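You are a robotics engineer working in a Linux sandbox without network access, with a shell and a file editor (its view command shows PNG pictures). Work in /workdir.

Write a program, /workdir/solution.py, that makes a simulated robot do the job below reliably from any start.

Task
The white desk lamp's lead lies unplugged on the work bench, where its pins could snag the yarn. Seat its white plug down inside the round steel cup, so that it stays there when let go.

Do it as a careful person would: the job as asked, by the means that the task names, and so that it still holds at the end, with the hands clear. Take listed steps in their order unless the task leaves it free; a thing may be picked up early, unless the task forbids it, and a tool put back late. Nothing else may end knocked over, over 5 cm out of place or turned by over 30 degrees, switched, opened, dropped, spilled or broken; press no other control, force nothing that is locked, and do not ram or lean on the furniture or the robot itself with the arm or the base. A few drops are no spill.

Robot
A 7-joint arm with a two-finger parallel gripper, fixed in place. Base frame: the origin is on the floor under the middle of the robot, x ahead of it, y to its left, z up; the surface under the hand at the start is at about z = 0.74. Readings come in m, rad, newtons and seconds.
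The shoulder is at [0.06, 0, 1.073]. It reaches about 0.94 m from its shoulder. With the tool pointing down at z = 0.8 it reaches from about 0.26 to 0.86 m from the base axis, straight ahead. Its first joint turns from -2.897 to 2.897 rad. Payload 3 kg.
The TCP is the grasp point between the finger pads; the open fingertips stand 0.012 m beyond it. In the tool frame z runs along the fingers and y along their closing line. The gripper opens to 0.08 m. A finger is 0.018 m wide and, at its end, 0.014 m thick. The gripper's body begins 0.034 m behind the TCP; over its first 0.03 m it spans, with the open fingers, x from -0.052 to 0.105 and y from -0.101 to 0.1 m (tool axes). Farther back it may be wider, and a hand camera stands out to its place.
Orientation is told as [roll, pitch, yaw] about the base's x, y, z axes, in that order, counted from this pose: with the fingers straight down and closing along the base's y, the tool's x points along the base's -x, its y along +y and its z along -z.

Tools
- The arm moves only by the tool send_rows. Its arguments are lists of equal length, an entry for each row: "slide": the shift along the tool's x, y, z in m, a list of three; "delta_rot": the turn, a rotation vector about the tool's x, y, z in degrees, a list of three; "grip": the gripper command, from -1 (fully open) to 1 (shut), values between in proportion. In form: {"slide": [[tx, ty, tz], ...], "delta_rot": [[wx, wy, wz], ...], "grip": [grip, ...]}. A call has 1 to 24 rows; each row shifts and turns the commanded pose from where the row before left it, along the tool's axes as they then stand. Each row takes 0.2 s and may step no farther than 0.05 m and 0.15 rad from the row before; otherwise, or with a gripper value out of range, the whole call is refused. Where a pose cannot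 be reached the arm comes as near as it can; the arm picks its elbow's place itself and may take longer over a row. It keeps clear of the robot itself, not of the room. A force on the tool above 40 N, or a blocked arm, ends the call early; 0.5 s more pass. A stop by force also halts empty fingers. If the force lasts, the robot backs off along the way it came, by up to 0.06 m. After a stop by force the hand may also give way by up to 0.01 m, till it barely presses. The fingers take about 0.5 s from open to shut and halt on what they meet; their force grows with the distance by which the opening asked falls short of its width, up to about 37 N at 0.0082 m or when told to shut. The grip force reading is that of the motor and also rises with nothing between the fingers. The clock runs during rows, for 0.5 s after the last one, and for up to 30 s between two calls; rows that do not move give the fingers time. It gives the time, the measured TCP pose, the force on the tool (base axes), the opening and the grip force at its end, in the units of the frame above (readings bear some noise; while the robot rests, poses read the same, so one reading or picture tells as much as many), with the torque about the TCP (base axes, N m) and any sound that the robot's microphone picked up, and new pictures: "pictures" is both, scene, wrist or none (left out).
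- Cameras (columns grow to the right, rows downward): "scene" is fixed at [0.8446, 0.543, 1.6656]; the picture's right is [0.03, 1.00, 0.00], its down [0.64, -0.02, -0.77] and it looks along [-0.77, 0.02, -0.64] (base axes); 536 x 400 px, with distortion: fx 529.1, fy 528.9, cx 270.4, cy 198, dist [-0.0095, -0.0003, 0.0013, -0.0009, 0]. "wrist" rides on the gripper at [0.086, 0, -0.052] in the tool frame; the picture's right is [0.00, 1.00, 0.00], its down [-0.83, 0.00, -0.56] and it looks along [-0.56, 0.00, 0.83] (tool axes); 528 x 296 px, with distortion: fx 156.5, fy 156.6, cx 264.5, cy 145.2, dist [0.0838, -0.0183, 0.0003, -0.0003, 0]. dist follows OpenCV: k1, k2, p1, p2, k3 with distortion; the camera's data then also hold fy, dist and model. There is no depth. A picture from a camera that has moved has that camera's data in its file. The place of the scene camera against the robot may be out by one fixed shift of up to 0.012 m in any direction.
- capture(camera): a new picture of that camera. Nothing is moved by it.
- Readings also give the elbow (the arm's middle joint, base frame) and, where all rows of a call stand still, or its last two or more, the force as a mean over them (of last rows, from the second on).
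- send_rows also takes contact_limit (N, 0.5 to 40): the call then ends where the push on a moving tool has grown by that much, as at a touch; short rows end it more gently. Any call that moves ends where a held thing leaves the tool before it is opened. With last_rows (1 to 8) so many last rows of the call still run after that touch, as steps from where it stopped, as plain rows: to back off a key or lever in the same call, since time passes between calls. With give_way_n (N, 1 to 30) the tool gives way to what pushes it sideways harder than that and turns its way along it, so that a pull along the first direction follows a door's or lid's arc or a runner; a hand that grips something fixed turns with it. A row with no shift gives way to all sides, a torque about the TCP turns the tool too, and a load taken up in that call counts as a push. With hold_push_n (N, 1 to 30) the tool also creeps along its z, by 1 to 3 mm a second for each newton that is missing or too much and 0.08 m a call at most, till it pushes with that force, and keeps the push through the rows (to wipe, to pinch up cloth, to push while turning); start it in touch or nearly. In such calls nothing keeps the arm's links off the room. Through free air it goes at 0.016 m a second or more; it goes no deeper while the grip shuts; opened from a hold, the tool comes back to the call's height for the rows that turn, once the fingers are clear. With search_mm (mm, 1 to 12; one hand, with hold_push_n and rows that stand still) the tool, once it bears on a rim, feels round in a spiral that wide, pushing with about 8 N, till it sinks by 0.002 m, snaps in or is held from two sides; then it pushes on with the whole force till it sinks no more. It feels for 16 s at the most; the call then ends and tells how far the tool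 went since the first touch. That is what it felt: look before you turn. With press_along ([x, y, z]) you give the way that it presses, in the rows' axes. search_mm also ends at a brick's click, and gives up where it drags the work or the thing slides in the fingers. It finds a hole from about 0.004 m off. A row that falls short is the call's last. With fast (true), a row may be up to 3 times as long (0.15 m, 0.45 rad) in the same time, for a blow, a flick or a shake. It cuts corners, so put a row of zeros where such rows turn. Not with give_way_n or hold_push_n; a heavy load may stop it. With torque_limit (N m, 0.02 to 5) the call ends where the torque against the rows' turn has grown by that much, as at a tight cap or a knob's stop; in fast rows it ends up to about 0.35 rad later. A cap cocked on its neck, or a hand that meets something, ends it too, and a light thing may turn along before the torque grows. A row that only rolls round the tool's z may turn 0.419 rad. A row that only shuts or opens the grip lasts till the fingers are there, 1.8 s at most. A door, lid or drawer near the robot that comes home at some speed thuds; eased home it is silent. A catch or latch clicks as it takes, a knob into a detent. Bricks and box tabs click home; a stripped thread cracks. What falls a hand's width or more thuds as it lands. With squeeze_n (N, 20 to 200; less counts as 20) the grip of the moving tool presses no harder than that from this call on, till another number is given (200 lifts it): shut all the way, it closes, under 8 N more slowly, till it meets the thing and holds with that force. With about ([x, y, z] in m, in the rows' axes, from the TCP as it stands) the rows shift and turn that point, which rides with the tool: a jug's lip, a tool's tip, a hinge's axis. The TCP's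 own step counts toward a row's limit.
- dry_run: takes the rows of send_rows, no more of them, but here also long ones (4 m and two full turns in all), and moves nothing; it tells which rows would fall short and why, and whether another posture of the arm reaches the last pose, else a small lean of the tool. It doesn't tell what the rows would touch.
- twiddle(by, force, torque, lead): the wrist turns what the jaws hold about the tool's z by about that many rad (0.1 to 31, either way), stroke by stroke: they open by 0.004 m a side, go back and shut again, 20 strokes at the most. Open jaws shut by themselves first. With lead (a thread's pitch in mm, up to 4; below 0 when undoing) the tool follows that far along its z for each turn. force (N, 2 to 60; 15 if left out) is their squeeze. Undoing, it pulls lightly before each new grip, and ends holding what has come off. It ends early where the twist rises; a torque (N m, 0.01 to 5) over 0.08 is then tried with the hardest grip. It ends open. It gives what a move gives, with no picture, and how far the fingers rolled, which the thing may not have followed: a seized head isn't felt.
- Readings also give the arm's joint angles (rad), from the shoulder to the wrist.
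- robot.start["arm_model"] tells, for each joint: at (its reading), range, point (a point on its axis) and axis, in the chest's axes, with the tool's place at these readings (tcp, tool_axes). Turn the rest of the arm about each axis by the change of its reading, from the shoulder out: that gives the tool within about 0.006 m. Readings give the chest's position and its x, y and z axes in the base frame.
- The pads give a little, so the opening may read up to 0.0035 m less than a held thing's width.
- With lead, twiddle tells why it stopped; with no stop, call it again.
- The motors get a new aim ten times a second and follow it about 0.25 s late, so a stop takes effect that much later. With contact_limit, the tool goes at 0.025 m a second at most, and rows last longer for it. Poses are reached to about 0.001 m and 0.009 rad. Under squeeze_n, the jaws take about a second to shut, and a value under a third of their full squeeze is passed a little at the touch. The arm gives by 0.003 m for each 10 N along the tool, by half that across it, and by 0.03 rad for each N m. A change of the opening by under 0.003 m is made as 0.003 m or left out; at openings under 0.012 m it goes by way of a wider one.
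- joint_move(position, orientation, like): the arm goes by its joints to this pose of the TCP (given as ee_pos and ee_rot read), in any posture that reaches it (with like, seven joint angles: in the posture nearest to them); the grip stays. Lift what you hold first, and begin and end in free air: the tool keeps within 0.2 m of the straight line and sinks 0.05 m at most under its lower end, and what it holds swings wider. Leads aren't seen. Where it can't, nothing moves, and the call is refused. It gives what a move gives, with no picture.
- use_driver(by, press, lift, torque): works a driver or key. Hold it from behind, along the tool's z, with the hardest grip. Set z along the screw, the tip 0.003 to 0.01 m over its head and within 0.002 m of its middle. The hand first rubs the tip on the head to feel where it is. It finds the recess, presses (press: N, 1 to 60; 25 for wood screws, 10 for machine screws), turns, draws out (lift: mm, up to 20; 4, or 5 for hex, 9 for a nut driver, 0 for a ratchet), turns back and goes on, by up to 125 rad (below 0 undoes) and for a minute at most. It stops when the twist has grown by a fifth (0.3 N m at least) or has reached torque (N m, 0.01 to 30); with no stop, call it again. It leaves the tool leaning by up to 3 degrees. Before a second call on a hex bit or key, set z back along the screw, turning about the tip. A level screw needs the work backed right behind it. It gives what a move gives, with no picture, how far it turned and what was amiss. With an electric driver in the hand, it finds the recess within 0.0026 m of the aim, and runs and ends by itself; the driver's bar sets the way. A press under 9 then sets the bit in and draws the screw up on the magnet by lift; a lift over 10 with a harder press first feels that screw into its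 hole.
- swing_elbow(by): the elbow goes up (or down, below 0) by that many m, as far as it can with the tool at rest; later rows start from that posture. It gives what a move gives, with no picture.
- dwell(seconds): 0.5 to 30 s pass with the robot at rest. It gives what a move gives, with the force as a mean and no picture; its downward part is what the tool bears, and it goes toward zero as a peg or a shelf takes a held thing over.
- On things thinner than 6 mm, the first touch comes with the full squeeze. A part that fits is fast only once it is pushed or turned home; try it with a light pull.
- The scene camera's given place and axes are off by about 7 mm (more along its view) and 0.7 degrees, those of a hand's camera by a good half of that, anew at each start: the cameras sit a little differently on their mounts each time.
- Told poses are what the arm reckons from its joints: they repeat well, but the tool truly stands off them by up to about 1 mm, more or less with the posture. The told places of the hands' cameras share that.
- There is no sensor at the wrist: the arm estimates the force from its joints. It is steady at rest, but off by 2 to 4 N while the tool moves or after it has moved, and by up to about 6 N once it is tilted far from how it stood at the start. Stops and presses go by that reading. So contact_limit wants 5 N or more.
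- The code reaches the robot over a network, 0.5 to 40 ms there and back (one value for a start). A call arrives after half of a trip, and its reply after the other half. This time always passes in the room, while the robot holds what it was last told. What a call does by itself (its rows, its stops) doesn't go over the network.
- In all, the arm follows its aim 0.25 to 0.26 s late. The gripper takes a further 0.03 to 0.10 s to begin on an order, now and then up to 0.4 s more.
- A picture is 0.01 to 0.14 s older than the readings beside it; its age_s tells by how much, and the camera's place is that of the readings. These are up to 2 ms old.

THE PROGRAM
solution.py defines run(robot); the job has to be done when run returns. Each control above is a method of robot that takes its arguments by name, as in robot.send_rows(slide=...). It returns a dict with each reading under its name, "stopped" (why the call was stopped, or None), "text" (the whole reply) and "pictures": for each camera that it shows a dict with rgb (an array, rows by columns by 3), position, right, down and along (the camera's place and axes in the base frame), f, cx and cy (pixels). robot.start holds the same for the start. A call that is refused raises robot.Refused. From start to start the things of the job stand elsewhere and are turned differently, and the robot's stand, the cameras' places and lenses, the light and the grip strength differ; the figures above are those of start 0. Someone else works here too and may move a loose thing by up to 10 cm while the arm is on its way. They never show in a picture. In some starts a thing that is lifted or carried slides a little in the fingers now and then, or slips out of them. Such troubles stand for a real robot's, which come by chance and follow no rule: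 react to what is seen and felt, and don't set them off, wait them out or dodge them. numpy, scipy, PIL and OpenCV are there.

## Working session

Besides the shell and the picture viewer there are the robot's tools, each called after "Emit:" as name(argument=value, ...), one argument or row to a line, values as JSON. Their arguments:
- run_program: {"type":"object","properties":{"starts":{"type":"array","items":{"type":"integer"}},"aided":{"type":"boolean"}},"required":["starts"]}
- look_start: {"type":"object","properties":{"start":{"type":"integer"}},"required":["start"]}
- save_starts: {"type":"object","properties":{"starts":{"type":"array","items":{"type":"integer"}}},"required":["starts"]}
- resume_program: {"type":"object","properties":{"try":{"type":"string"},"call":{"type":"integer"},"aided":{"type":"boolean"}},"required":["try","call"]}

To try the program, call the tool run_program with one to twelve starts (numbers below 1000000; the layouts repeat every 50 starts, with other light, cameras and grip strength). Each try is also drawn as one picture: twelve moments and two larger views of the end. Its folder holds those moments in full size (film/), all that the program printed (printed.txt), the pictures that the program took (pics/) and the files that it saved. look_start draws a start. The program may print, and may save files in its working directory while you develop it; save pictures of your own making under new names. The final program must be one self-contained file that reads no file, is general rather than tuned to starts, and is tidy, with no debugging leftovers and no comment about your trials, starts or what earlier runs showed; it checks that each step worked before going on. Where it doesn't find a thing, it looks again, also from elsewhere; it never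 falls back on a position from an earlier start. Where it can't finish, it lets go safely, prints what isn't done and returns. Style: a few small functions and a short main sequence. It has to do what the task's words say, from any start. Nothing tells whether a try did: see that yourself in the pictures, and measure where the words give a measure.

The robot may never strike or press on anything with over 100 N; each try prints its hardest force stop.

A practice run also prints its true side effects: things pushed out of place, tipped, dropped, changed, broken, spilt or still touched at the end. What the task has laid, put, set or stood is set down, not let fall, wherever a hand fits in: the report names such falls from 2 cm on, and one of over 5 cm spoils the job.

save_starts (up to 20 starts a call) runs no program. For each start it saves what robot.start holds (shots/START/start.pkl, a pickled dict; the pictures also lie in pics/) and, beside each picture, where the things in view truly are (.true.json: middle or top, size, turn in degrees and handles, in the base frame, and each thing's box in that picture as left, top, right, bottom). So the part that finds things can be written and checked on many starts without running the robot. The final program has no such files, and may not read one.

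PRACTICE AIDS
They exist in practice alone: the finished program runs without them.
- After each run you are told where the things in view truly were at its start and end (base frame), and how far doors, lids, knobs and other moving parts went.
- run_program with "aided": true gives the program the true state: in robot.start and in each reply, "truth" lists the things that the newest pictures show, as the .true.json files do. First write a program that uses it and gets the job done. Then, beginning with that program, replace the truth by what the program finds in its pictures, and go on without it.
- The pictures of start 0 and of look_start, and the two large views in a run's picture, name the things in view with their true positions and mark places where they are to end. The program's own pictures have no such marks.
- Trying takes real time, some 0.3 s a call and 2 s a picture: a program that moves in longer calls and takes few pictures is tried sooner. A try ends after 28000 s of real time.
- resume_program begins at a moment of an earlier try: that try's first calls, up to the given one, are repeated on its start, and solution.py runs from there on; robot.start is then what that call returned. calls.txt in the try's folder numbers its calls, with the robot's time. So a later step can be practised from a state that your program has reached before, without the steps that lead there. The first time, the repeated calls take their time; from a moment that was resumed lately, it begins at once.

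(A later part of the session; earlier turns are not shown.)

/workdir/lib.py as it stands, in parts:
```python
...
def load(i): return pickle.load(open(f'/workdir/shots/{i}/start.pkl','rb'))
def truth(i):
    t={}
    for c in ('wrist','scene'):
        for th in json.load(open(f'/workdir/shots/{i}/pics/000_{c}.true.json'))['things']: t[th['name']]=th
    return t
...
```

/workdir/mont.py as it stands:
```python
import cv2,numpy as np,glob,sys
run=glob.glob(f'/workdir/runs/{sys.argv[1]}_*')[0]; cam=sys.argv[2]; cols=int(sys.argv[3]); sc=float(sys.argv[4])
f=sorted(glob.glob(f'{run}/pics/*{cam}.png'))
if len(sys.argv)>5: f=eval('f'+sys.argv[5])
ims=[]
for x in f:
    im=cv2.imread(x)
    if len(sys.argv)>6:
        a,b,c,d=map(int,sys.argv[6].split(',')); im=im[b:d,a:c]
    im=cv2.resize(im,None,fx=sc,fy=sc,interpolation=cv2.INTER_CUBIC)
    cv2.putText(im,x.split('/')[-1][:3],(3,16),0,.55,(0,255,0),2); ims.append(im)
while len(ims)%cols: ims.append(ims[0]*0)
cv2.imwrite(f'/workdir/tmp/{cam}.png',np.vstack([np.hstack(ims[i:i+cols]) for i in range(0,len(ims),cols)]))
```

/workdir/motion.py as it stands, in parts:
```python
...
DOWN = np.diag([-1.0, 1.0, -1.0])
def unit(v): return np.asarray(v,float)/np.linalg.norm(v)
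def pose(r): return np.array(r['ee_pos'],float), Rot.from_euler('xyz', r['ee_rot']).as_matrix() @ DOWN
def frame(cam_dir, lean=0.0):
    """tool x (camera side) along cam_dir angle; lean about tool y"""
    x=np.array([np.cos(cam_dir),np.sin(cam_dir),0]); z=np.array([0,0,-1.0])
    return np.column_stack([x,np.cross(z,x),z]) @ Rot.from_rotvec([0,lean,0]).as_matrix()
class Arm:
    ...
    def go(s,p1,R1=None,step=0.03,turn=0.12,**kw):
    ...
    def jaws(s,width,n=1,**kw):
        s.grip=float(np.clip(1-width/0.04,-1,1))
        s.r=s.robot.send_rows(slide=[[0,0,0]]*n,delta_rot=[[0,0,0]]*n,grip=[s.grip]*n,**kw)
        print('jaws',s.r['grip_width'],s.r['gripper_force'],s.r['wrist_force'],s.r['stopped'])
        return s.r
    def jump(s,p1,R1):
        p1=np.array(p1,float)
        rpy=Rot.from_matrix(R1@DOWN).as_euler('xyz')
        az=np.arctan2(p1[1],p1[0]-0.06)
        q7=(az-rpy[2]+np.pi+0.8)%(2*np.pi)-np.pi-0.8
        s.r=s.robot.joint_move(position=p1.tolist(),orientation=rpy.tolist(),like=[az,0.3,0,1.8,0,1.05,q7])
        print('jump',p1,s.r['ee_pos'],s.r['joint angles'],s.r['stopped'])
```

```bash
cd /workdir; python3 -c "
from lib import *
for i in range(30):
  t=truth(i)
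  if 'steel cup' not in t: continue
  p=np.array(t['desk lamp plug']['centre'][:2]);c=t['steel cup'];c=np.array((c.get('centre') or c['top'])[:2])
  a=np.radians(t['desk lamp plug']['yaw']-2);R=np.array([[np.cos(a),np.sin(a)],[-np.sin(a),np.cos(a)]])
  d=R@(c-p); print(i,d, 'to anchor %.3f'%np.linalg.norm(d-[-0.04,0.32]), 'plug r %.3f cup r %.3f'%(np.linalg.norm(p-[.06,0]),np.linalg.norm(c-[.06,0])))
"
cat > body.py <<'E'
def run(robot):
    a=Arm(robot)
    P=np.array([0.16,0.784,0.761]); up=np.array([0,0,1.])
    C=np.array([0.036,0.445,0.855])
    g=np.array([0.197,0.733,0.7535]); t=np.arctan2(0.02,0.025)
    a.jump([0.12,0.55,1.05],frame(-np.pi/2))
    a.go([0.19,0.68,0.9],frame(t-np.pi))
    a.jaws(0.03)
    a.go(g+0.04*up)
    a.go(g,contact_limit=8)
    a.jaws(0,pictures='both')
    a.go(g+[0,-0.01,0.05],step=0.015)
    a.go(g+[-0.02,-0.08,0.2],step=0.015,pictures='both')
    R=frame(-np.pi/2-0.3)
    H=C+[0.01,0.03,0.125]
    a.go((H+g+[-0.02,-0.08,0.2])/2,R,step=0.012,pictures='both')
    a.go(H+[0,-0.04,0],R,step=0.012,pictures='both')
    a.go(H,R,step=0.012,pictures='both')
    a.r=robot.dwell(seconds=1.5)
    r=robot.capture(camera='scene'); print(r['truth'])
    r=robot.capture(camera='wrist'); print(r['truth'])
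    th=r['truth']['things'] if isinstance(r['truth'],dict) else r['truth']
    p=np.array([x for x in th if x['name']=='desk lamp plug'][0]['centre'])
    H[:2]+=C[:2]-p[:2]
    a.go(H,step=0.01,pictures='both')
    a.go(H-0.04*up,step=0.01,pictures='both')
    a.go(H-0.08*up,step=0.01,pictures='both')
    a.go(H-0.11*up,step=0.01,pictures='both')
    a.jaws(0.02,pictures='both')
    a.go(H,step=0.015,pictures='both')
    a.go([0.2,0.4,1.1],frame(-np.pi/2),pictures='both')
E
cat motion.py body.py > solution.py
```

```text
0 [ 0.0366 -0.0934] to anchor 0.420 plug r 0.741 cup r 0.651
1 [-0.067 -0.085] to anchor 0.406 plug r 0.834 cup r 0.752
2 [ 0.038 -0.109] to anchor 0.436 plug r 0.835 cup r 0.730
3 [-0.054 -0.198] to anchor 0.518 plug r 0.736 cup r 0.536
4 [-0.036 -0.232] to anchor 0.552 plug r 0.786 cup r 0.552
5 [ 0.005 -0.123] to anchor 0.445 plug r 0.786 cup r 0.663
6 [-0.3083 -0.1853] to anchor 0.572 plug r 0.745 cup r 0.606
7 [-0.093 -0.205] to anchor 0.528 plug r 0.840 cup r 0.629
8 [ 0.042 -0.171] to anchor 0.498 plug r 0.786 cup r 0.620
9 [-0.1874 -0.2765] to anchor 0.614 plug r 0.743 cup r 0.496
10 [-0.08 -0.28] to anchor 0.601 plug r 0.786 cup r 0.505
11 [-0.2369 -0.2991] to anchor 0.650 plug r 0.696 cup r 0.428
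12 [-0.124 -0.339] to anchor 0.664 plug r 0.790 cup r 0.446
13 [-0.071 -0.204] to anchor 0.525 plug r 0.786 cup r 0.580
15 [-0.108 -0.082] to anchor 0.408 plug r 0.786 cup r 0.704
16 [-0.1492 -0.1789] to anchor 0.511 plug r 0.743 cup r 0.579
17 [-0.2362 -0.3253] to anchor 0.674 plug r 0.745 cup r 0.449
18 [-0.137 -0.201] to anchor 0.530 plug r 0.790 cup r 0.584
19 [-0.2185 -0.268 ] to anchor 0.614 plug r 0.696 cup r 0.450
20 [ 0.003 -0.216] to anchor 0.538 plug r 0.786 cup r 0.570
21 [-0.21   -0.2044] to anchor 0.551 plug r 0.742 cup r 0.571
22 [-0.104 -0.334] to anchor 0.657 plug r 0.835 cup r 0.503
23 [-0.3069 -0.1824] to anchor 0.569 plug r 0.752 cup r 0.591
24 [-0.075 -0.341] to anchor 0.662 plug r 0.840 cup r 0.494
25 [-0.2567 -0.1619] to anchor 0.528 plug r 0.752 cup r 0.597
26 [-0.095 -0.333] to anchor 0.655 plug r 0.790 cup r 0.451
28 [-0.087 -0.302] to anchor 0.624 plug r 0.786 cup r 0.483
29 [-0.052 -0.129] to anchor 0.449 plug r 0.734 cup r 0.607
```

Emit:
run_program(
  starts=[12],
  aided=true,
)

```text
start 12: the program ran to its end; ended at 35 s after 21 calls; force stops 0; side effects: none; picture: runs/010_start12/film.png
truly, at the start (base frame, m): desk lamp plug middle [0.16, 0.784, 0.761], turned 2.0 degrees; steel cup middle [0.036, 0.445, 0.798], turned -11.0 degrees
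truly, at the end (base frame, m): desk lamp plug middle [0.04, 0.448, 0.792], turned 91.0 degrees; steel cup middle [0.034, 0.446, 0.798], turned -15.0 degrees; desk lamp cord middle [0.086, 0.631, 0.783]
truly, parts that move: yarn scale tare button slides from 0 (shut) to 2 (open) mm: -0 at the start, -0 to -0 on the way, -0 at the end; desk lamp switch slides from 0 (shut) to 2 (open) mm: -0 at the start, -0 to -0 on the way, -0 at the end; tool drawer slides from 0 (shut) to 300 (open) mm: 0 at the start, 0 to 0 on the way, 0 at the end
0.223, 0.825, 0.747], [0.028, 0.446, 0.948], [0.031, 0.442, 0.962], [0.223, 0.825, 0.747]], 'top_z': 0.977}, {'name': 'woven sample', 'centre': [-0.098, 0.777, 0.741], 'corners': [[0.007, 0.876, 0.741], [-0.21, 0.871, 0.741], [-0.206, 0.671, 0.742], [0.011, 0.676, 0.741]], 'top_z': 0.742, 'own_corners': [[-0.206, 0.671, 0.742], [0.011, 0.676, 0.741], [0.007, 0.876, 0.741], [-0.21, 0.871, 0.741]], 'lies_open': 1.0}, {'name': 'tool drawer', 'centre': [-0.182, 0.586, 0.626], 'handles': [[-0.183, 0.402, 0.645]], 'moves': 'slides', 'axis': [0.0, -1.0, 0.0], 'now': 0.0, 'shut_open': [0.0, 0.3]}]
[{'name': 'desk lamp plug', 'centre': [0.034, 0.458, 0.912], 'size': [0.036, 0.04, 0.043], 'yaw': 86.0, 'tilt': 79, 'foot_top_z': [0.884, 0.94]}, {'name': 'steel cup', 'top': [0.036, 0.445, 0.744], 'size': [0.045, 0.045], 'yaw': -11.0}, {'name': 'steel cup', 'centre': [0.036, 0.445, 0.798], 'size': [0.07, 0.068, 0.115], 'yaw': -11.0, 'tilt': 0, 'foot_top_z': [0.74, 0.855]}, {'name': 'desk lamp cord', 'centre': [0.096, 0.629, 0.851], 'corners': [[0.223, 0.825, 0.747], [0.028, 0.446, 0.948], [0.031, 0.442, 0.962], [0.223, 0.825, 0.747]], 'top_z': 0.977}, {'name': 'woven sample', 'centre': [-0.098, 0.777, 0.741], 'corners': [[0.007, 0.876, 0.741], [-0.21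, 0.871, 0.741], [-0.206, 0.671, 0.742], [0.011, 0.676, 0.741]], 'top_z': 0.742, 'own_corners': [[-0.206, 0.671, 0.742], [0.011, 0.676, 0.741], [0.007, 0.876, 0.741], [-0.21, 0.871, 0.741]], 'lies_open': 1.0}, {'name': 'tool drawer', 'centre': [-0.182, 0.586, 0.626], 'handles': [[-0.183, 0.402, 0.645]], 'moves': 'slides', 'axis': [0.0, -1.0, 0.0], 'now': 0.0, 'shut_open': [0.0, 0.3]}]
go [0.048 0.462 0.98 ] err [0.0002 0.     0.0003] 0.0 F [-0.7, 2.2, -0.6] w 0.0048 q [1.583, -0.127, 0.014, 2.473, 0.0, 0.794, 0.33]
go [0.048 0.462 0.94 ] err [-0.0008  0.0001 -0.0002] 0.0 F [-1.7, 1.0, 0.6] w 0.0048 q [1.574, -0.047, 0.026, 2.506, -0.002, 0.679, 0.333]
go [0.048 0.462 0.9  ] err [0.0005 0.     0.    ] 0.0 F [-2.3, 0.4, 1.3] w 0.0048 q [1.562, 0.044, 0.033, 2.525, -0.007, 0.569, 0.335]
go [0.048 0.462 0.87 ] err [ 0.0005 -0.0003  0.0001] 0.0 F [-2.7, 0.1, 1.2] w 0.0048 q [1.557, 0.12, 0.038, 2.531, -0.014, 0.487, 0.34]
jaws 0.0199 0.0 [-2.6, 0.2, 1.9] None
go [0.048 0.462 0.98 ] err [-0.0008 -0.0004 -0.0008] 0.0 F [-2.9, 1.1, 0.3] w 0.0199 q [1.534, -0.127, 0.065, 2.475, 0.009, 0.792, 0.326]
go [0.2 0.4 1.1] err [-0.0006  0.0004  0.0007] 0.007 F [-2.6, 0.8, -0.2] w 0.0199 q [1.484, -0.41, -0.225, 2.407, -0.099, 1.136, -0.258]
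```

View /workdir/runs/010_start12/film.png

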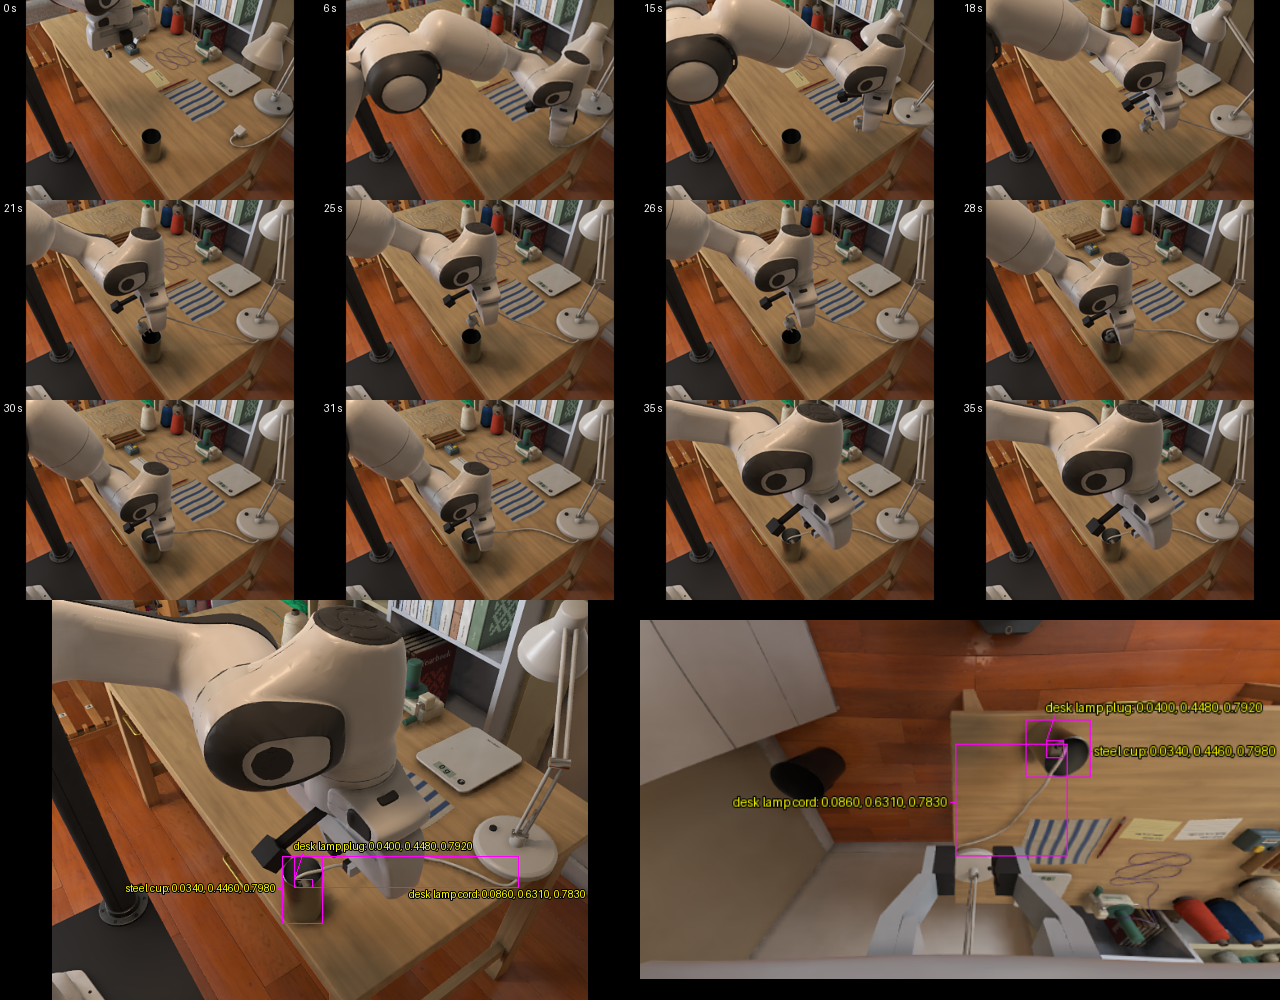

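```bash
cd /workdir; python3 mont.py 010 wrist 4 0.9 "[1:]"; grep -o "'name': 'desk lamp'[^}]*" runs/010_start12/printed.txt
```

```text
(no output)
```

View /workdir/tmp/wrist.png

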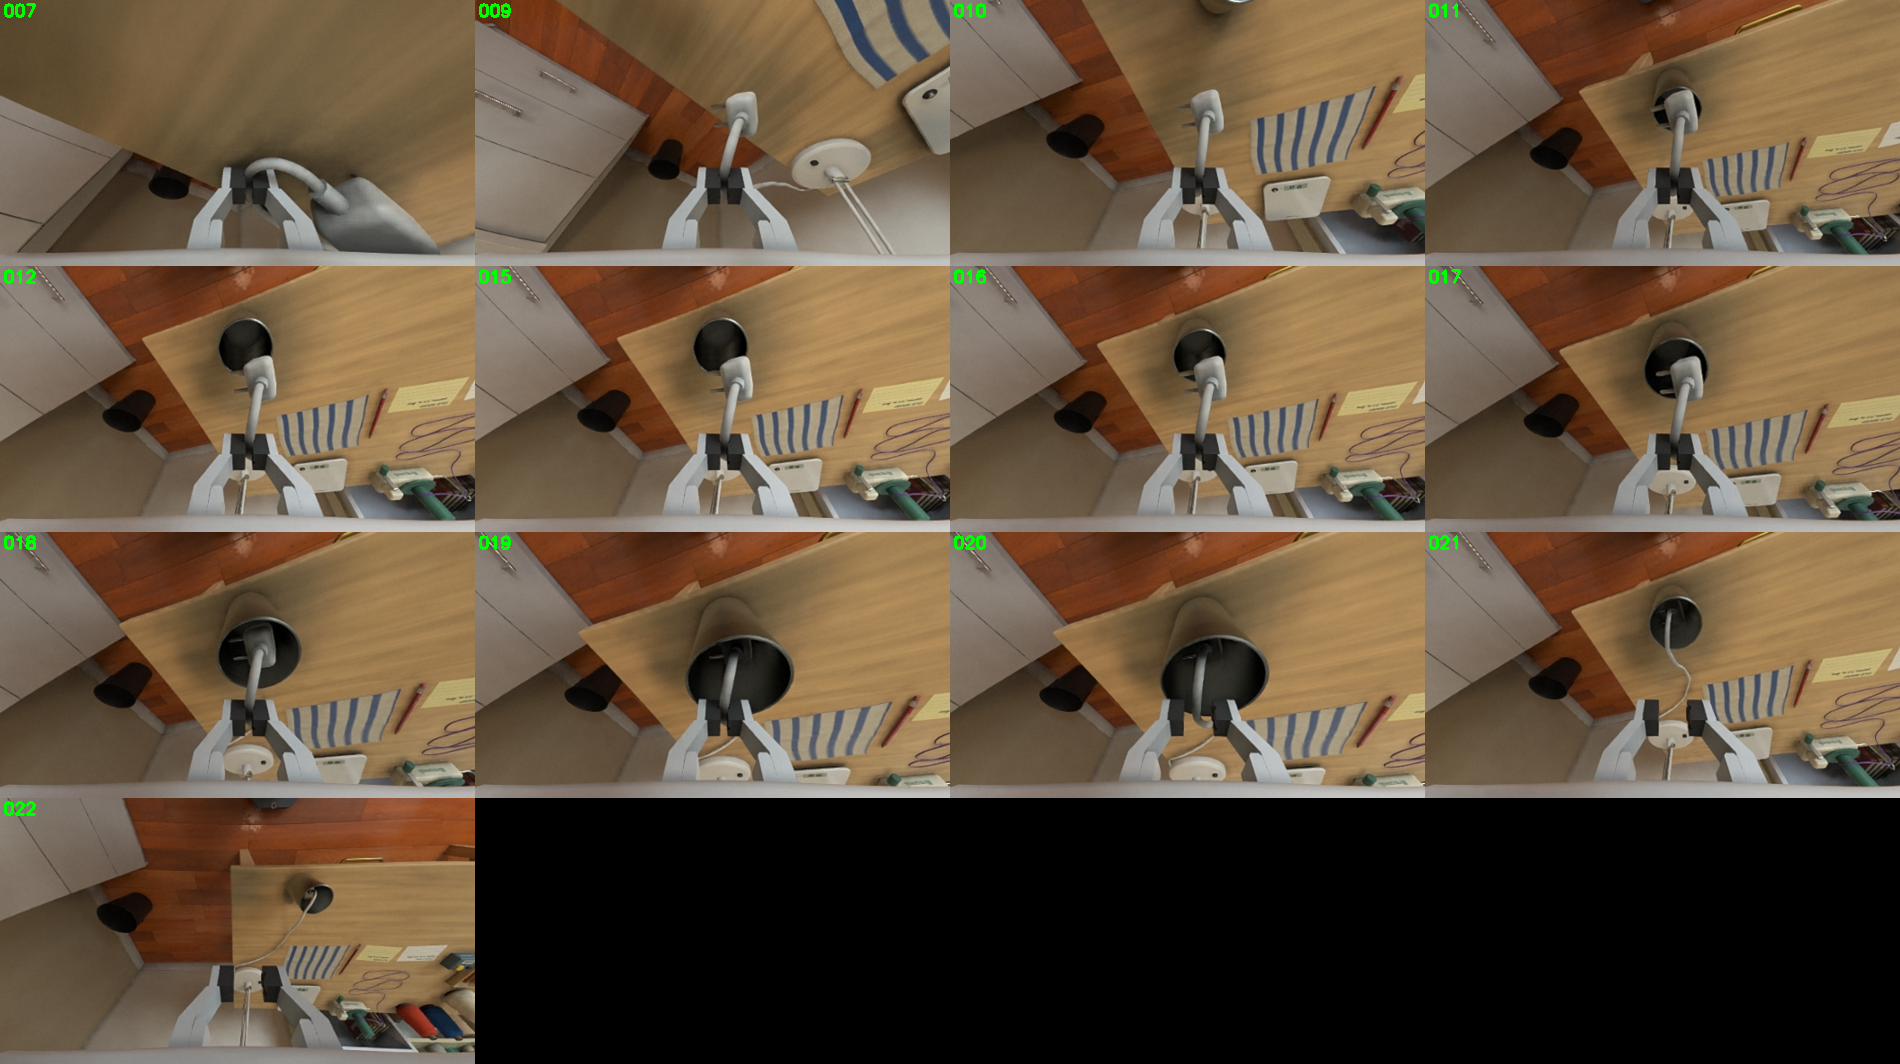

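```bash
cd /workdir; cat >> motion.py <<'E'
def fk(model,q,points=False):
    R,t=np.eye(3),np.zeros(3); pts=[]
    for ax,pt,a,b in zip(model['axis'],model['point'],model['at'],q):
        pts.append(R@pt+t+[0,0,1.073])
        S=Rot.from_rotvec(unit(ax)*(b-a)).as_matrix()
        R,t=R@S,t+R@(pt-S@pt)
    p=R@model['tcp']+t+[0,0,1.073]; Q=R@np.array(model['tool_axes']).T
    return (p,Q,pts) if points else (p,Q)
E
python3 -c "
from lib import *
from motion import *
for i in (0,8,10,14,12,15):
  s=load(i);m=s['arm_model'];q0=np.array(m['at'])
  q1=q0+[0.7,0,0,0,0,0,0.0]
  W=[q0,q1,np.array([2.8,-1.3,0,2.4,0,np.pi-1.1,1.9]),np.array([1.3,-1.3,0,2.4,0,np.pi-1.1,0]),np.array([1.3,-0.4,0,2.3,0,np.pi-1.9,0])]
  print(i)
  for a,b in zip(W,W[1:]):
    o=[]
    for t in np.linspace(0,1,5):
      p,R,pts=fk(m,a+t*(b-a),True); d=lambda x:np.linalg.norm(x[:2]-[-0.18,0.165])
      o.append('%.2f/%.2f/%.2f(%.2f %.2f %.2f)'%(d(p),d(pts[4]),d((pts[3]+pts[4])/2),*p))
    print('  ',*o)
  if i==0: print(fk(m,load(10)['joint angles']),load(10)['ee_pos'])
"
cat > body.py <<'E'
def goq(a,q):
    p,R=fk(a.robot.start['arm_model'],q)
    try:
        a.r=a.robot.joint_move(position=p.tolist(),orientation=Rot.from_matrix(R@DOWN).as_euler('xyz').tolist(),like=list(map(float,q)))
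        print('goq',np.round(q,2),a.r['joint angles'],a.r['stopped'],a.r['time_s'],a.r['wrist_force'])
    except a.robot.Refused as e: print('refused',q,e)
def run(robot):
    a=Arm(robot)
    q0=np.array(robot.start['joint angles'])
    for q in [q0+[0.7,0,0,0,0,0,0.0],np.array([2.8,-1.3,0,2.4,0,np.pi-1.1,1.9]),np.array([1.3,-1.3,0,2.4,0,np.pi-1.1,0]),np.array([1.3,-0.4,0,2.3,0,np.pi-1.9,0])]:
        goq(a,q)
    robot.capture(camera='wrist')
E
cat motion.py body.py > solution.py
```

```text
0
   0.19/0.11/0.10(-0.20 0.36 1.15) 0.16/0.08/0.12(-0.26 0.31 1.15) 0.15/0.08/0.15(-0.31 0.25 1.15) 0.17/0.12/0.19(-0.34 0.18 1.15) 0.20/0.17/0.23(-0.37 0.11 1.15)
   0.20/0.17/0.23(-0.37 0.11 1.15) 0.16/0.18/0.28(-0.30 0.07 1.20) 0.14/0.20/0.34(-0.22 0.03 1.25) 0.15/0.24/0.39(-0.13 0.02 1.28) 0.19/0.27/0.42(-0.04 0.04 1.28)
   0.19/0.27/0.42(-0.04 0.04 1.28) 0.18/0.27/0.42(-0.02 0.07 1.28) 0.20/0.27/0.41(0.01 0.10 1.28) 0.24/0.28/0.39(0.05 0.11 1.28) 0.28/0.28/0.36(0.09 0.11 1.28)
   0.28/0.28/0.36(0.09 0.11 1.28) 0.29/0.28/0.32(0.11 0.19 1.27) 0.33/0.29/0.29(0.14 0.27 1.25) 0.38/0.33/0.28(0.16 0.35 1.20) 0.43/0.37/0.28(0.18 0.42 1.14)
(array([-0.2568,  0.3201,  1.1583]), array([[-1.    ,  0.0012, -0.0021],
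       [ 0.0012,  1.    , -0.0037],
       [ 0.0021, -0.0037, -1.    ]])) [-0.2572, 0.3199, 1.1582]
8
   0.20/0.12/0.09(-0.18 0.37 1.09) 0.17/0.08/0.12(-0.24 0.32 1.09) 0.15/0.08/0.15(-0.29 0.26 1.09) 0.16/0.11/0.19(-0.33 0.20 1.09) 0.19/0.16/0.23(-0.36 0.13 1.09)
   0.19/0.16/0.23(-0.36 0.13 1.09) 0.16/0.18/0.29(-0.31 0.07 1.16) 0.14/0.21/0.34(-0.23 0.03 1.22) 0.15/0.24/0.39(-0.14 0.02 1.27) 0.19/0.27/0.42(-0.04 0.04 1.28)
   0.19/0.27/0.42(-0.04 0.04 1.28) 0.18/0.27/0.42(-0.02 0.07 1.28) 0.20/0.27/0.41(0.01 0.10 1.28) 0.24/0.28/0.39(0.05 0.11 1.28) 0.28/0.28/0.36(0.09 0.11 1.28)
   0.28/0.28/0.36(0.09 0.11 1.28) 0.29/0.28/0.32(0.11 0.19 1.27) 0.33/0.29/0.29(0.14 0.27 1.25) 0.38/0.33/0.28(0.16 0.35 1.20) 0.43/0.37/0.28(0.18 0.42 1.14)
10
   0.17/0.09/0.11(-0.26 0.32 1.16) 0.16/0.09/0.15(-0.31 0.26 1.16) 0.17/0.12/0.19(-0.35 0.19 1.16) 0.20/0.17/0.22(-0.37 0.12 1.16) 0.24/0.22/0.26(-0.39 0.04 1.16)
   0.24/0.22/0.26(-0.39 0.04 1.16) 0.20/0.22/0.31(-0.31 0.02 1.21) 0.16/0.23/0.35(-0.22 0.01 1.26) 0.16/0.25/0.39(-0.13 0.01 1.28) 0.19/0.27/0.42(-0.04 0.04 1.28)
   0.19/0.27/0.42(-0.04 0.04 1.28) 0.18/0.27/0.42(-0.02 0.07 1.28) 0.20/0.27/0.41(0.01 0.10 1.28) 0.24/0.28/0.39(0.05 0.11 1.28) 0.28/0.28/0.36(0.09 0.11 1.28)
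   0.28/0.28/0.36(0.09 0.11 1.28) 0.29/0.28/0.32(0.11 0.19 1.27) 0.33/0.29/0.29(0.14 0.27 1.25) 0.38/0.33/0.28(0.16 0.35 1.20) 0.43/0.37/0.28(0.18 0.42 1.14)
14
   0.20/0.11/0.11(-0.19 0.36 1.17) 0.16/0.08/0.12(-0.25 0.31 1.17) 0.15/0.07/0.14(-0.30 0.25 1.17) 0.16/0.10/0.17(-0.34 0.19 1.17) 0.19/0.15/0.20(-0.37 0.11 1.17)
   0.19/0.15/0.20(-0.37 0.11 1.17) 0.15/0.15/0.26(-0.30 0.08 1.22) 0.12/0.18/0.32(-0.22 0.05 1.26) 0.14/0.22/0.38(-0.13 0.03 1.28) 0.19/0.27/0.42(-0.04 0.04 1.28)
   0.19/0.27/0.42(-0.04 0.04 1.28) 0.18/0.27/0.42(-0.02 0.07 1.28) 0.20/0.27/0.41(0.01 0.10 1.28) 0.23/0.28/0.39(0.05 0.11 1.28) 0.28/0.28/0.36(0.09 0.11 1.28)
   0.28/0.28/0.36(0.09 0.11 1.28) 0.29/0.28/0.32(0.11 0.19 1.27) 0.33/0.29/0.29(0.14 0.27 1.25) 0.38/0.33/0.28(0.16 0.35 1.20) 0.43/0.37/0.28(0.18 0.42 1.14)
12
   0.30/0.22/0.14(-0.15 0.46 1.10) 0.26/0.18/0.10(-0.23 0.42 1.10) 0.23/0.14/0.07(-0.30 0.36 1.10) 0.22/0.13/0.06(-0.35 0.29 1.10) 0.23/0.14/0.08(-0.40 0.22 1.10)
   0.23/0.14/0.08(-0.40 0.22 1.10) 0.15/0.09/0.17(-0.33 0.17 1.18) 0.08/0.10/0.26(-0.24 0.12 1.24) 0.10/0.18/0.34(-0.15 0.07 1.28) 0.19/0.27/0.42(-0.04 0.04 1.28)
   0.19/0.27/0.42(-0.04 0.04 1.28) 0.18/0.27/0.42(-0.02 0.07 1.28) 0.20/0.27/0.41(0.01 0.10 1.28) 0.24/0.28/0.39(0.05 0.11 1.28) 0.28/0.28/0.36(0.09 0.11 1.28)
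   0.28/0.28/0.36(0.09 0.11 1.28) 0.29/0.28/0.32(0.11 0.19 1.27) 0.33/0.29/0.29(0.14 0.27 1.25) 0.38/0.33/0.28(0.16 0.35 1.20) 0.43/0.37/0.28(0.18 0.42 1.14)
15
   0.31/0.23/0.13(-0.17 0.48 1.14) 0.27/0.19/0.09(-0.25 0.43 1.14) 0.25/0.16/0.06(-0.32 0.37 1.14) 0.24/0.15/0.05(-0.38 0.30 1.14) 0.25/0.16/0.07(-0.42 0.22 1.14)
   0.25/0.16/0.07(-0.42 0.22 1.14) 0.16/0.12/0.16(-0.34 0.16 1.21) 0.09/0.12/0.26(-0.25 0.11 1.26) 0.11/0.19/0.34(-0.15 0.06 1.29) 0.19/0.27/0.42(-0.04 0.04 1.28)
   0.19/0.27/0.42(-0.04 0.04 1.28) 0.18/0.27/0.42(-0.02 0.07 1.28) 0.20/0.27/0.41(0.01 0.10 1.28) 0.24/0.28/0.39(0.05 0.11 1.28) 0.28/0.28/0.36(0.09 0.11 1.28)
   0.28/0.28/0.36(0.09 0.11 1.28) 0.29/0.28/0.32(0.11 0.19 1.27) 0.33/0.29/0.29(0.14 0.27 1.25) 0.38/0.33/0.28(0.16 0.35 1.20) 0.43/0.37/0.28(0.18 0.42 1.14)
```

Emit:
run_program(
  starts=[0,8,10,14],
)

```text
start 0: the program ran to its end; ended at 2 s after 5 calls; force stops 0; side effects: none; picture: runs/011_start0/film.png
truly, at the start (base frame, m): desk lamp plug middle [0.11, 0.739, 0.761], turned 1.0 degrees; steel cup top [0.145, 0.645, 0.744], turned -174.0 degrees
truly, at the end (base frame, m): desk lamp plug middle [0.11, 0.739, 0.761], turned 1.0 degrees; steel cup top [0.145, 0.645, 0.744], turned -174.0 degrees
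goq [ 1.77 -0.66  0.9   2.22  0.51  1.39  1.76] [1.752, -0.679, 0.916, 2.222, 0.525, 1.4, 1.744] None 2.0 [0.1, 0.9, -1.6]
refused [ 2.8        -1.3         0.          2.4         0.          2.04159265
  1.9       ] it found no way there; nothing moved
refused [ 1.3        -1.3         0.          2.4         0.          2.04159265
  0.        ] it found no way there; nothing moved
refused [ 1.3        -0.4         0.          2.3         0.          1.24159265
  0.        ] it found no way there; nothing moved

start 8: the program ran to its end; ended at 2 s after 5 calls; force stops 0; side effects: none; picture: runs/011_start8/film.png
truly, at the start (base frame, m): desk lamp plug middle [0.11, 0.784, 0.761], turned 2.0 degrees; steel cup top [0.152, 0.613, 0.744], turned -81.0 degrees
truly, at the end (base frame, m): desk lamp plug middle [0.11, 0.784, 0.761], turned 2.0 degrees; steel cup top [0.152, 0.613, 0.744], turned -81.0 degrees
goq [ 1.63 -0.74  1.04  2.34  0.65  1.3   1.62] [1.628, -0.745, 1.038, 2.344, 0.654, 1.302, 1.623] None 2.0 [0.6, 0.3, 0.1]
refused [ 2.8        -1.3         0.          2.4         0.          2.04159265
  1.9       ] it found no way there; nothing moved
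refused [ 1.3        -1.3         0.          2.4         0.          2.04159265
  0.        ] it found no way there; nothing moved
refused [ 1.3        -0.4         0.          2.3         0.          1.24159265
  0.        ] it found no way there; nothing moved

start 10: the program ran to its end; ended at 6 s after 5 calls; force stops 0; side effects: none; picture: runs/011_start10/film.png
truly, at the start (base frame, m): desk lamp plug middle [0.11, 0.784, 0.761], turned 2.0 degrees; steel cup top [0.03, 0.504, 0.744], turned -96.0 degrees
truly, at the end (base frame, m): desk lamp plug middle [0.11, 0.784, 0.761], turned 2.0 degrees; steel cup middle [0.03, 0.504, 0.798], turned -96.0 degrees
goq [ 1.83 -0.7   0.96  2.17  0.56  1.44  1.87] [1.812, -0.716, 0.963, 2.173, 0.579, 1.456, 1.859] None 2.0 [-0.2, -0.7, -1.2]
refused [ 2.8        -1.3         0.          2.4         0.          2.04159265
  1.9       ] it found no way there; nothing moved
refused [ 1.3        -1.3         0.          2.4         0.          2.04159265
  0.        ] it found no way there; nothing moved
goq [ 1.3  -0.4   0.    2.3   0.    1.24  0.  ] [1.267, -0.4, 0.028, 2.3, 0.014, 1.241, -0.014] None 6.3 [0.1, -1.8, -0.9]

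start 14: the program ran to its end; ended at 2 s after 5 calls; force stops 0; side effects: none; picture: runs/011_start14/film.png
truly, at the start (base frame, m): desk lamp plug middle [0.06, 0.734, 0.761], turned 2.0 degrees
truly, at the end (base frame, m): desk lamp plug middle [0.06, 0.734, 0.761], turned 2.0 degrees; steel cup top [0.041, 0.539, 0.744], turned -49.0 degrees
goq [ 1.98 -0.53  0.73  2.18  0.35  1.38  1.87] [1.941, -0.553, 0.757, 2.185, 0.38, 1.389, 1.847] None 1.8 [0.0, 0.3, -0.3]
refused [ 2.8        -1.3         0.          2.4         0.          2.04159265
  1.9       ] it found no way there; nothing moved
refused [ 1.3        -1.3         0.          2.4         0.          2.04159265
  0.        ] it found no way there; nothing moved
refused [ 1.3        -0.4         0.          2.3         0.          1.24159265
  0.        ] it found no way there; nothing moved
```

```bash
cd /workdir; cat > body.py <<'E'
def goq(a,q):
    p,R=fk(a.robot.start['arm_model'],q)
    try:
        a.r=a.robot.joint_move(position=p.tolist(),orientation=Rot.from_matrix(R@DOWN).as_euler('xyz').tolist(),like=list(map(float,q)))
        print('goq',np.round(q,2),p.round(2),a.r['joint angles'],a.r['stopped'],a.r['time_s'],a.r['wrist_force']); return True
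    except a.robot.Refused as e: print('refused',np.round(q,2),p.round(2),e)
def run(robot):
    a=Arm(robot)
    q0=np.array(robot.start['joint angles'])
    goq(a,q0+[0.9,0,0,0,0,0,0.0])
    W=[[2.0,-1.0,0.9,2.3,0.8,1.6,1.8],[2.3,-1.2,0.6,2.5,0.6,1.8,1.8],[2.6,-1.3,0.3,2.6,0.3,1.85,1.8],[2.8,-1.4,0.1,2.6,0.1,1.94,1.8],[2.6,-1.5,0,2.6,0,2.04,1.8],[2.2,-1.5,0,2.6,0,2.04,1.5],[1.8,-1.5,0,2.6,0,2.04,1],[1.3,-1.5,0,2.6,0,2.04,0.5],[1.3,-1.0,0,2.6,0,1.54,0.],[1.3,-0.4,0,2.3,0,np.pi-1.9,0]]
    for q in W: goq(a,np.array(q))
    a.go([0.15,0.42,1.3],frame(-1.8,0.0))
    p,R=pose(a.r)
    a.go([0.15,0.42,1.3],Rot.from_rotvec([0.6,-0.0,0]).as_matrix().T@frame(0.8),pictures='wrist')
E
cat motion.py body.py > solution.py
```

```text
(no output)
```

Emit:
run_program(
  starts=[0,14],
)

```text
start 0: the program ran to its end; ended at 22 s after 13 calls; force stops 0; side effects: none; picture: runs/012_start0/film.png
truly, at the start (base frame, m): desk lamp plug middle [0.11, 0.739, 0.761], turned 1.0 degrees; steel cup top [0.145, 0.645, 0.744], turned -174.0 degrees
truly, at the end (base frame, m): desk lamp plug middle [0.11, 0.739, 0.761], turned 1.0 degrees
goq [ 1.97 -0.66  0.9   2.22  0.51  1.39  1.76] [-0.38  0.02  1.15] [1.951, -0.679, 0.918, 2.222, 0.525, 1.401, 1.744] None 2.3 [1.0, 0.8, 0.2]
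goq [ 2.  -1.   0.9  2.3  0.8  1.6  1.8] [-0.34 -0.07  1.15] [1.993, -1.007, 0.904, 2.297, 0.805, 1.604, 1.796] None 3.5 [0.1, 1.1, -2.6]
goq [ 2.3 -1.2  0.6  2.5  0.6  1.8  1.8] [-0.21 -0.07  1.17] [2.264, -1.229, 0.609, 2.499, 0.621, 1.82, 1.773] None 4.7 [0.4, -0.5, -0.3]
goq [ 2.6  -1.3   0.3   2.6   0.3   1.85  1.8 ] [-0.12 -0.03  1.19] [2.515, -1.325, 0.33, 2.594, 0.333, 1.874, 1.733] None 5.9 [-0.1, -0.5, -1.3]
goq [ 2.8  -1.4   0.1   2.6   0.1   1.94  1.8 ] [-0.06  0.    1.22] [2.679, -1.414, 0.134, 2.597, 0.14, 1.953, 1.7] None 6.9 [0.4, -1.6, -0.8]
goq [ 2.6  -1.5   0.    2.6   0.    2.04  1.8 ] [-0.01  0.04  1.22] [2.468, -1.506, 0.023, 2.602, 0.031, 2.04, 1.688] None 8.0 [0.9, -1.9, -1.8]
goq [ 2.2  -1.5   0.    2.6   0.    2.04  1.5 ] [0.01 0.07 1.22] [2.093, -1.503, 0.023, 2.601, 0.026, 2.04, 1.403] None 9.3 [0.2, -1.4, 0.3]
goq [ 1.8  -1.5   0.    2.6   0.    2.04  1.  ] [0.04 0.08 1.22] [1.717, -1.499, 0.017, 2.601, 0.019, 2.042, 0.93] None 10.7 [0.7, -0.1, -2.3]
goq [ 1.3  -1.5   0.    2.6   0.    2.04  0.5 ] [0.08 0.08 1.22] [1.248, -1.499, 0.01, 2.601, 0.012, 2.042, 0.456] None 12.1 [1.7, -0.1, -3.1]
goq [ 1.3  -1.    0.    2.6   0.    1.54  0.  ] [0.13 0.24 1.18] [1.265, -0.998, 0.024, 2.599, 0.017, 1.541, -0.021] None 13.7 [1.3, -2.5, 0.2]
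goq [ 1.3  -0.4   0.    2.3   0.    1.24  0.  ] [0.18 0.42 1.14] [1.251, -0.4, 0.042, 2.3, 0.016, 1.239, -0.016] None 15.3 [0.0, -0.6, 0.5]
go [0.15 0.42 1.3 ] err [-0.0007 -0.0008  0.0005] 0.003 F [1.6, 0.0, -2.8] w 0.0802 q [1.281, -0.37, 0.061, 1.868, 0.023, 1.639, -0.002]
go [0.15 0.42 1.3 ] err [ 0.     -0.0001 -0.0003] 0.005 F [1.9, 0.8, -0.4] w 0.0802 q [1.407, 0.066, 0.01, 1.361, -0.117, 2.307, -2.58]

start 14: the program ran to its end; ended at 22 s after 13 calls; force stops 0; side effects: none; picture: runs/012_start14/film.png
truly, at the start (base frame, m): desk lamp plug middle [0.06, 0.734, 0.761], turned 2.0 degrees
truly, at the end (base frame, m): desk lamp plug middle [0.06, 0.734, 0.761], turned 2.0 degrees
goq [ 2.18 -0.53  0.73  2.18  0.35  1.38  1.87] [-0.38  0.03  1.17] [2.133, -0.553, 0.764, 2.18, 0.377, 1.396, 1.85] None 2.1 [0.3, 0.7, -0.3]
goq [ 2.  -1.   0.9  2.3  0.8  1.6  1.8] [-0.34 -0.07  1.15] [1.991, -1.009, 0.902, 2.299, 0.806, 1.607, 1.791] None 3.6 [1.0, -0.4, 1.0]
goq [ 2.3 -1.2  0.6  2.5  0.6  1.8  1.8] [-0.21 -0.07  1.17] [2.26, -1.223, 0.614, 2.494, 0.618, 1.824, 1.768] None 5.0 [-0.4, -0.1, -0.1]
goq [ 2.6  -1.3   0.3   2.6   0.3   1.85  1.8 ] [-0.12 -0.03  1.19] [2.512, -1.326, 0.332, 2.595, 0.335, 1.874, 1.735] None 6.1 [-0.5, -0.6, -0.1]
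goq [ 2.8  -1.4   0.1   2.6   0.1   1.94  1.8 ] [-0.06  0.    1.22] [2.674, -1.414, 0.136, 2.599, 0.141, 1.955, 1.7] None 7.2 [-0.6, -0.4, 0.2]
goq [ 2.6  -1.5   0.    2.6   0.    2.04  1.8 ] [-0.01  0.04  1.22] [2.471, -1.501, 0.028, 2.599, 0.031, 2.042, 1.686] None 8.2 [-1.1, 0.5, -0.7]
goq [ 2.2  -1.5   0.    2.6   0.    2.04  1.5 ] [0.01 0.07 1.22] [2.089, -1.501, 0.019, 2.601, 0.028, 2.04, 1.401] None 9.6 [-0.5, -0.7, -0.3]
goq [ 1.8  -1.5   0.    2.6   0.    2.04  1.  ] [0.04 0.08 1.22] [1.717, -1.501, 0.017, 2.601, 0.017, 2.04, 0.927] None 11.0 [0.9, -1.4, -0.8]
goq [ 1.3  -1.5   0.    2.6   0.    2.04  0.5 ] [0.08 0.08 1.22] [1.246, -1.503, 0.01, 2.601, 0.012, 2.039, 0.454] None 12.4 [-0.7, 0.4, -1.4]
goq [ 1.3  -1.    0.    2.6   0.    1.54  0.  ] [0.13 0.24 1.18] [1.264, -0.998, 0.024, 2.599, 0.019, 1.539, -0.021] None 14.0 [0.3, -0.6, 0.5]
goq [ 1.3  -0.4   0.    2.3   0.    1.24  0.  ] [0.18 0.42 1.14] [1.253, -0.4, 0.042, 2.3, 0.014, 1.241, -0.012] None 15.7 [-0.8, -0.9, -0.6]
go [0.15 0.42 1.3 ] err [-0.0005  0.0003 -0.0002] 0.004 F [-0.9, -0.4, -1.2] w 0.0799 q [1.244, -0.365, 0.087, 1.862, 0.033, 1.646, -0.012]
go [0.15 0.42 1.3 ] err [-0.0001 -0.0002 -0.0005] 0.006 F [0.7, 0.7, -0.2] w 0.0799 q [1.414, 0.061, 0.002, 1.368, -0.113, 2.3, -2.58]
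```

```bash
cd /workdir; cat > body.py <<'E'
def things(r):
    t=r['truth']; t=t['things'] if isinstance(t,dict) else t
    return {x['name']+('' if 'centre' in x else ' floor'):x for x in t}
def run(robot):
    a=Arm(robot); up=np.array([0,0,1.])
    T=things(robot.start); P=np.array(T['desk lamp plug']['centre'])
    C=np.array(T['steel cup']['centre'] if 'steel cup' in T else T['steel cup floor']['top']); C[2]=0.855
    g=P+[0.056,-0.019,0]; g[2]=0.754; t=np.radians(70)-np.pi
    a.jump([0.12,0.45,1.12],frame(-np.pi/2))
    R=frame(t,-np.radians(12))
    a.go(g+[0,-0.08,0.18],R)
    a.jaws(0.026)
    a.go(g+0.04*up,pictures='wrist')
    a.go(g-0.005*up,step=0.005,contact_limit=6,pictures='wrist')
    p,_=pose(a.r)
    a.go(p+0.001*up)
    a.jaws(0,pictures='both')
    a.go(g+[-0.01,-0.01,0.05],step=0.012,pictures='wrist')
    a.go(g+[-0.03,-0.06,0.16],step=0.012,pictures='both')
    d=unit([C[0]-P[0]-0.02,C[1]-P[1]-0.2,0]); R=frame(np.arctan2(d[1],d[0]),-np.radians(12))
    H=C+0.15*up-0.02*d
    a.go(H-0.06*d,R,step=0.012,pictures='both')
    a.go(H,R,step=0.012,pictures='both')
    a.r=robot.dwell(seconds=1.5)
    r=robot.capture(camera='wrist'); p=things(r)['desk lamp plug'];print(p,pose(a.r))
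    H[:2]+=C[:2]-p['centre'][:2]
    a.go(H,step=0.01,pictures='both')
    for dz in (0.04,0.08,0.11,0.125,0.135):
        r=a.go(H-dz*up,step=0.008,pictures='both'); print(things(r).get('desk lamp plug'))
    a.jaws(0.02,pictures='both')
    a.go(H,step=0.015,pictures='both')
    a.go([0.2,0.4,1.1],frame(-np.pi/2),pictures='both')
E
cat motion.py body.py > solution.py
```

```text
(no output)
```

Emit:
run_program(
  starts=[22],
  aided=true,
)

```text
start 22: the program ran to its end; ended at 38 s after 22 calls; force stops 0; side effects: none; picture: runs/013_start22/film.png
truly, at the start (base frame, m): desk lamp plug middle [0.11, 0.834, 0.761], turned 2.0 degrees; steel cup top [0.006, 0.5, 0.744], turned -8.0 degrees
truly, at the end (base frame, m): steel cup top [-0.006, 0.49, 0.744], turned -2.0 degrees; steel cup middle [-0.006, 0.49, 0.798], turned -2.0 degrees; desk lamp cord middle [0.035, 0.662, 0.791]
truly, parts that move: yarn scale tare button slides from 0 (shut) to 2 (open) mm: -0 at the start, -0 to -0 on the way, -0 at the end; desk lamp switch slides from 0 (shut) to 2 (open) mm: -0 at the start, -0 to -0 on the way, -0 at the end

go [0.136 0.755 0.914] err [ 0.0003 -0.0003 -0.0012] 0.003 F [-0.5, 4.0, -2.0] w 0.0051 q [1.47, 0.723, 0.01, 1.471, -0.079, 0.745, 0.307]
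go [0.0241 0.5779 1.005 ] err [-0.0002 -0.0006  0.0009] 0.009 F [1.1, 2.1, -2.1] w 0.0051 q [1.545, 0.082, 0.101, 2.204, -0.122, 0.663, 0.396]
go [0.0105 0.5195 1.005 ] err [ 0.0004  0.0002 -0.0007] 0.007 F [1.2, 2.5, -2.2] w 0.0051 q [1.546, -0.073, 0.129, 2.402, -0.093, 0.616, 0.398]
{'name': 'desk lamp plug', 'centre': [-0.001, 0.503, 0.917], 'size': [0.036, 0.04, 0.043], 'yaw': 82.0, 'tilt': 88, 'foot_top_z': [0.89, 0.945]} (array([0.0108, 0.5197, 1.0044]), array([[-0.21705721, -0.9752392 ,  0.0423635 ],
       [-0.95364073,  0.22111805,  0.20414742],
       [-0.2084599 ,  0.00391211, -0.97802309]]))
go [0.0175 0.5165 1.005 ] err [0.0004 0.     0.0004] 0.001 F [0.7, 2.7, -2.2] w 0.0051 q [1.539, -0.086, 0.122, 2.414, -0.086, 0.614, 0.38]
go [0.0175 0.5165 0.965 ] err [-0.     -0.0006 -0.0001] 0.001 F [-0.5, -0.2, 0.9] w 0.0051 q [1.527, -0.01, 0.131, 2.449, -0.12, 0.504, 0.41]
{'name': 'desk lamp plug', 'centre': [0.002, 0.5, 0.879], 'size': [0.036, 0.04, 0.043], 'yaw': 79.0, 'tilt': 85, 'foot_top_z': [0.85, 0.907]}
go [0.0175 0.5165 0.925 ] err [-0.0006  0.0005  0.    ] 0.002 F [0.3, -1.3, 0.5] w 0.0051 q [1.518, 0.08, 0.133, 2.463, -0.175, 0.403, 0.454]
{'name': 'desk lamp plug', 'centre': [-0.01, 0.507, 0.849], 'size': [0.036, 0.04, 0.043], 'yaw': 56.0, 'tilt': 71, 'foot_top_z': [0.817, 0.881]}
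go [0.0175 0.5165 0.895 ] err [ 0.001  -0.0007 -0.0001] 0.002 F [-0.3, -0.8, 0.2] w 0.0051 q [1.606, 0.15, 0.037, 2.471, -0.195, 0.325, 0.473]
{'name': 'desk lamp plug', 'centre': [0.005, 0.493, 0.808], 'size': [0.036, 0.04, 0.043], 'yaw': 76.0, 'tilt': 87, 'foot_top_z': [0.78, 0.835]}
go [0.0175 0.5165 0.88  ] err [-0.0006  0.      0.0003] 0.002 F [-0.7, -0.2, -0.1] w 0.0051 q [1.609, 0.188, 0.033, 2.468, -0.218, 0.29, 0.492]
{'name': 'desk lamp plug', 'centre': [0.006, 0.494, 0.793], 'size': [0.036, 0.04, 0.043], 'yaw': 77.0, 'tilt': 89, 'foot_top_z': [0.765, 0.82]}
go [0.0175 0.5165 0.87  ] err [ 0.0004  0.0001 -0.0004] 0.004 F [-0.7, 0.6, 0.0] w 0.0051 q [1.613, 0.216, 0.023, 2.468, -0.237, 0.258, 0.51]
None
jaws 0.0201 0.1 [-0.6, 1.0, 0.7] None
go [0.0175 0.5165 1.005 ] err [-0.0003 -0.0004 -0.0004] 0.0 F [-0.7, 0.0, -0.6] w 0.0201 q [1.571, -0.086, 0.093, 2.417, -0.093, 0.609, 0.386]
go [0.2 0.4 1.1] err [0.     0.     0.0009] 0.003 F [-0.7, -1.1, 1.2] w 0.0201 q [1.45, -0.407, -0.195, 2.409, -0.084, 1.134, -0.264]
```

```bash
cd /workdir; head -9 runs/013_start22/printed.txt; python3 mont.py 013 wrist 5 1.6 "[1:]" 150,20,390,260;  python3 mont.py 013 scene 5 1.1 "[1:]" 190,100,536,400
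```

```text
jump [0.12 0.45 1.12] [0.1198, 0.4506, 1.1202] [1.426, -0.316, 0.012, 2.281, 0.002, 1.176, -0.133] None
go [0.166 0.735 0.934] err [-0.0007  0.     -0.0002] 0.006 F [0.0, -0.7, 0.3] w 0.08 q [1.449, 0.641, -0.017, 1.557, -0.042, 0.742, 0.244]
jaws 0.0264 0.1 [0.0, -0.5, 0.7] None
go [0.166 0.815 0.794] err [-0.0004  0.0007  0.0009] 0.002 F [-0.4, 0.6, 0.1] w 0.0264 q [1.45, 1.199, -0.003, 0.923, -0.052, 0.817, 0.262]
STOP stopped in row 10: the force on the tool changed by as much as was asked; the commanded pose now lies on the row's line, as far along as the tool got
go [0.166 0.815 0.749] err [-0.0002  0.0004  0.0054] 0.0 F [0.6, -1.4, 2.8] w 0.0264 q [1.449, 1.302, -0.002, 0.84, -0.056, 0.799, 0.264]
go [0.1658 0.8154 0.7554] err [-0.0001 -0.0003  0.0002] 0.002 F [0.9, -0.1, 0.9] w 0.0264 q [1.449, 1.297, -0.002, 0.845, -0.056, 0.796, 0.264]
jaws 0.0051 34.0 [0.9, -0.1, 0.8] None
go [0.156 0.805 0.804] err [0.0002 0.0011 0.0001] 0.004 F [-0.3, 7.1, -2.2] w 0.0051 q [1.457, 1.114, 0.002, 1.059, -0.063, 0.763, 0.278]
```

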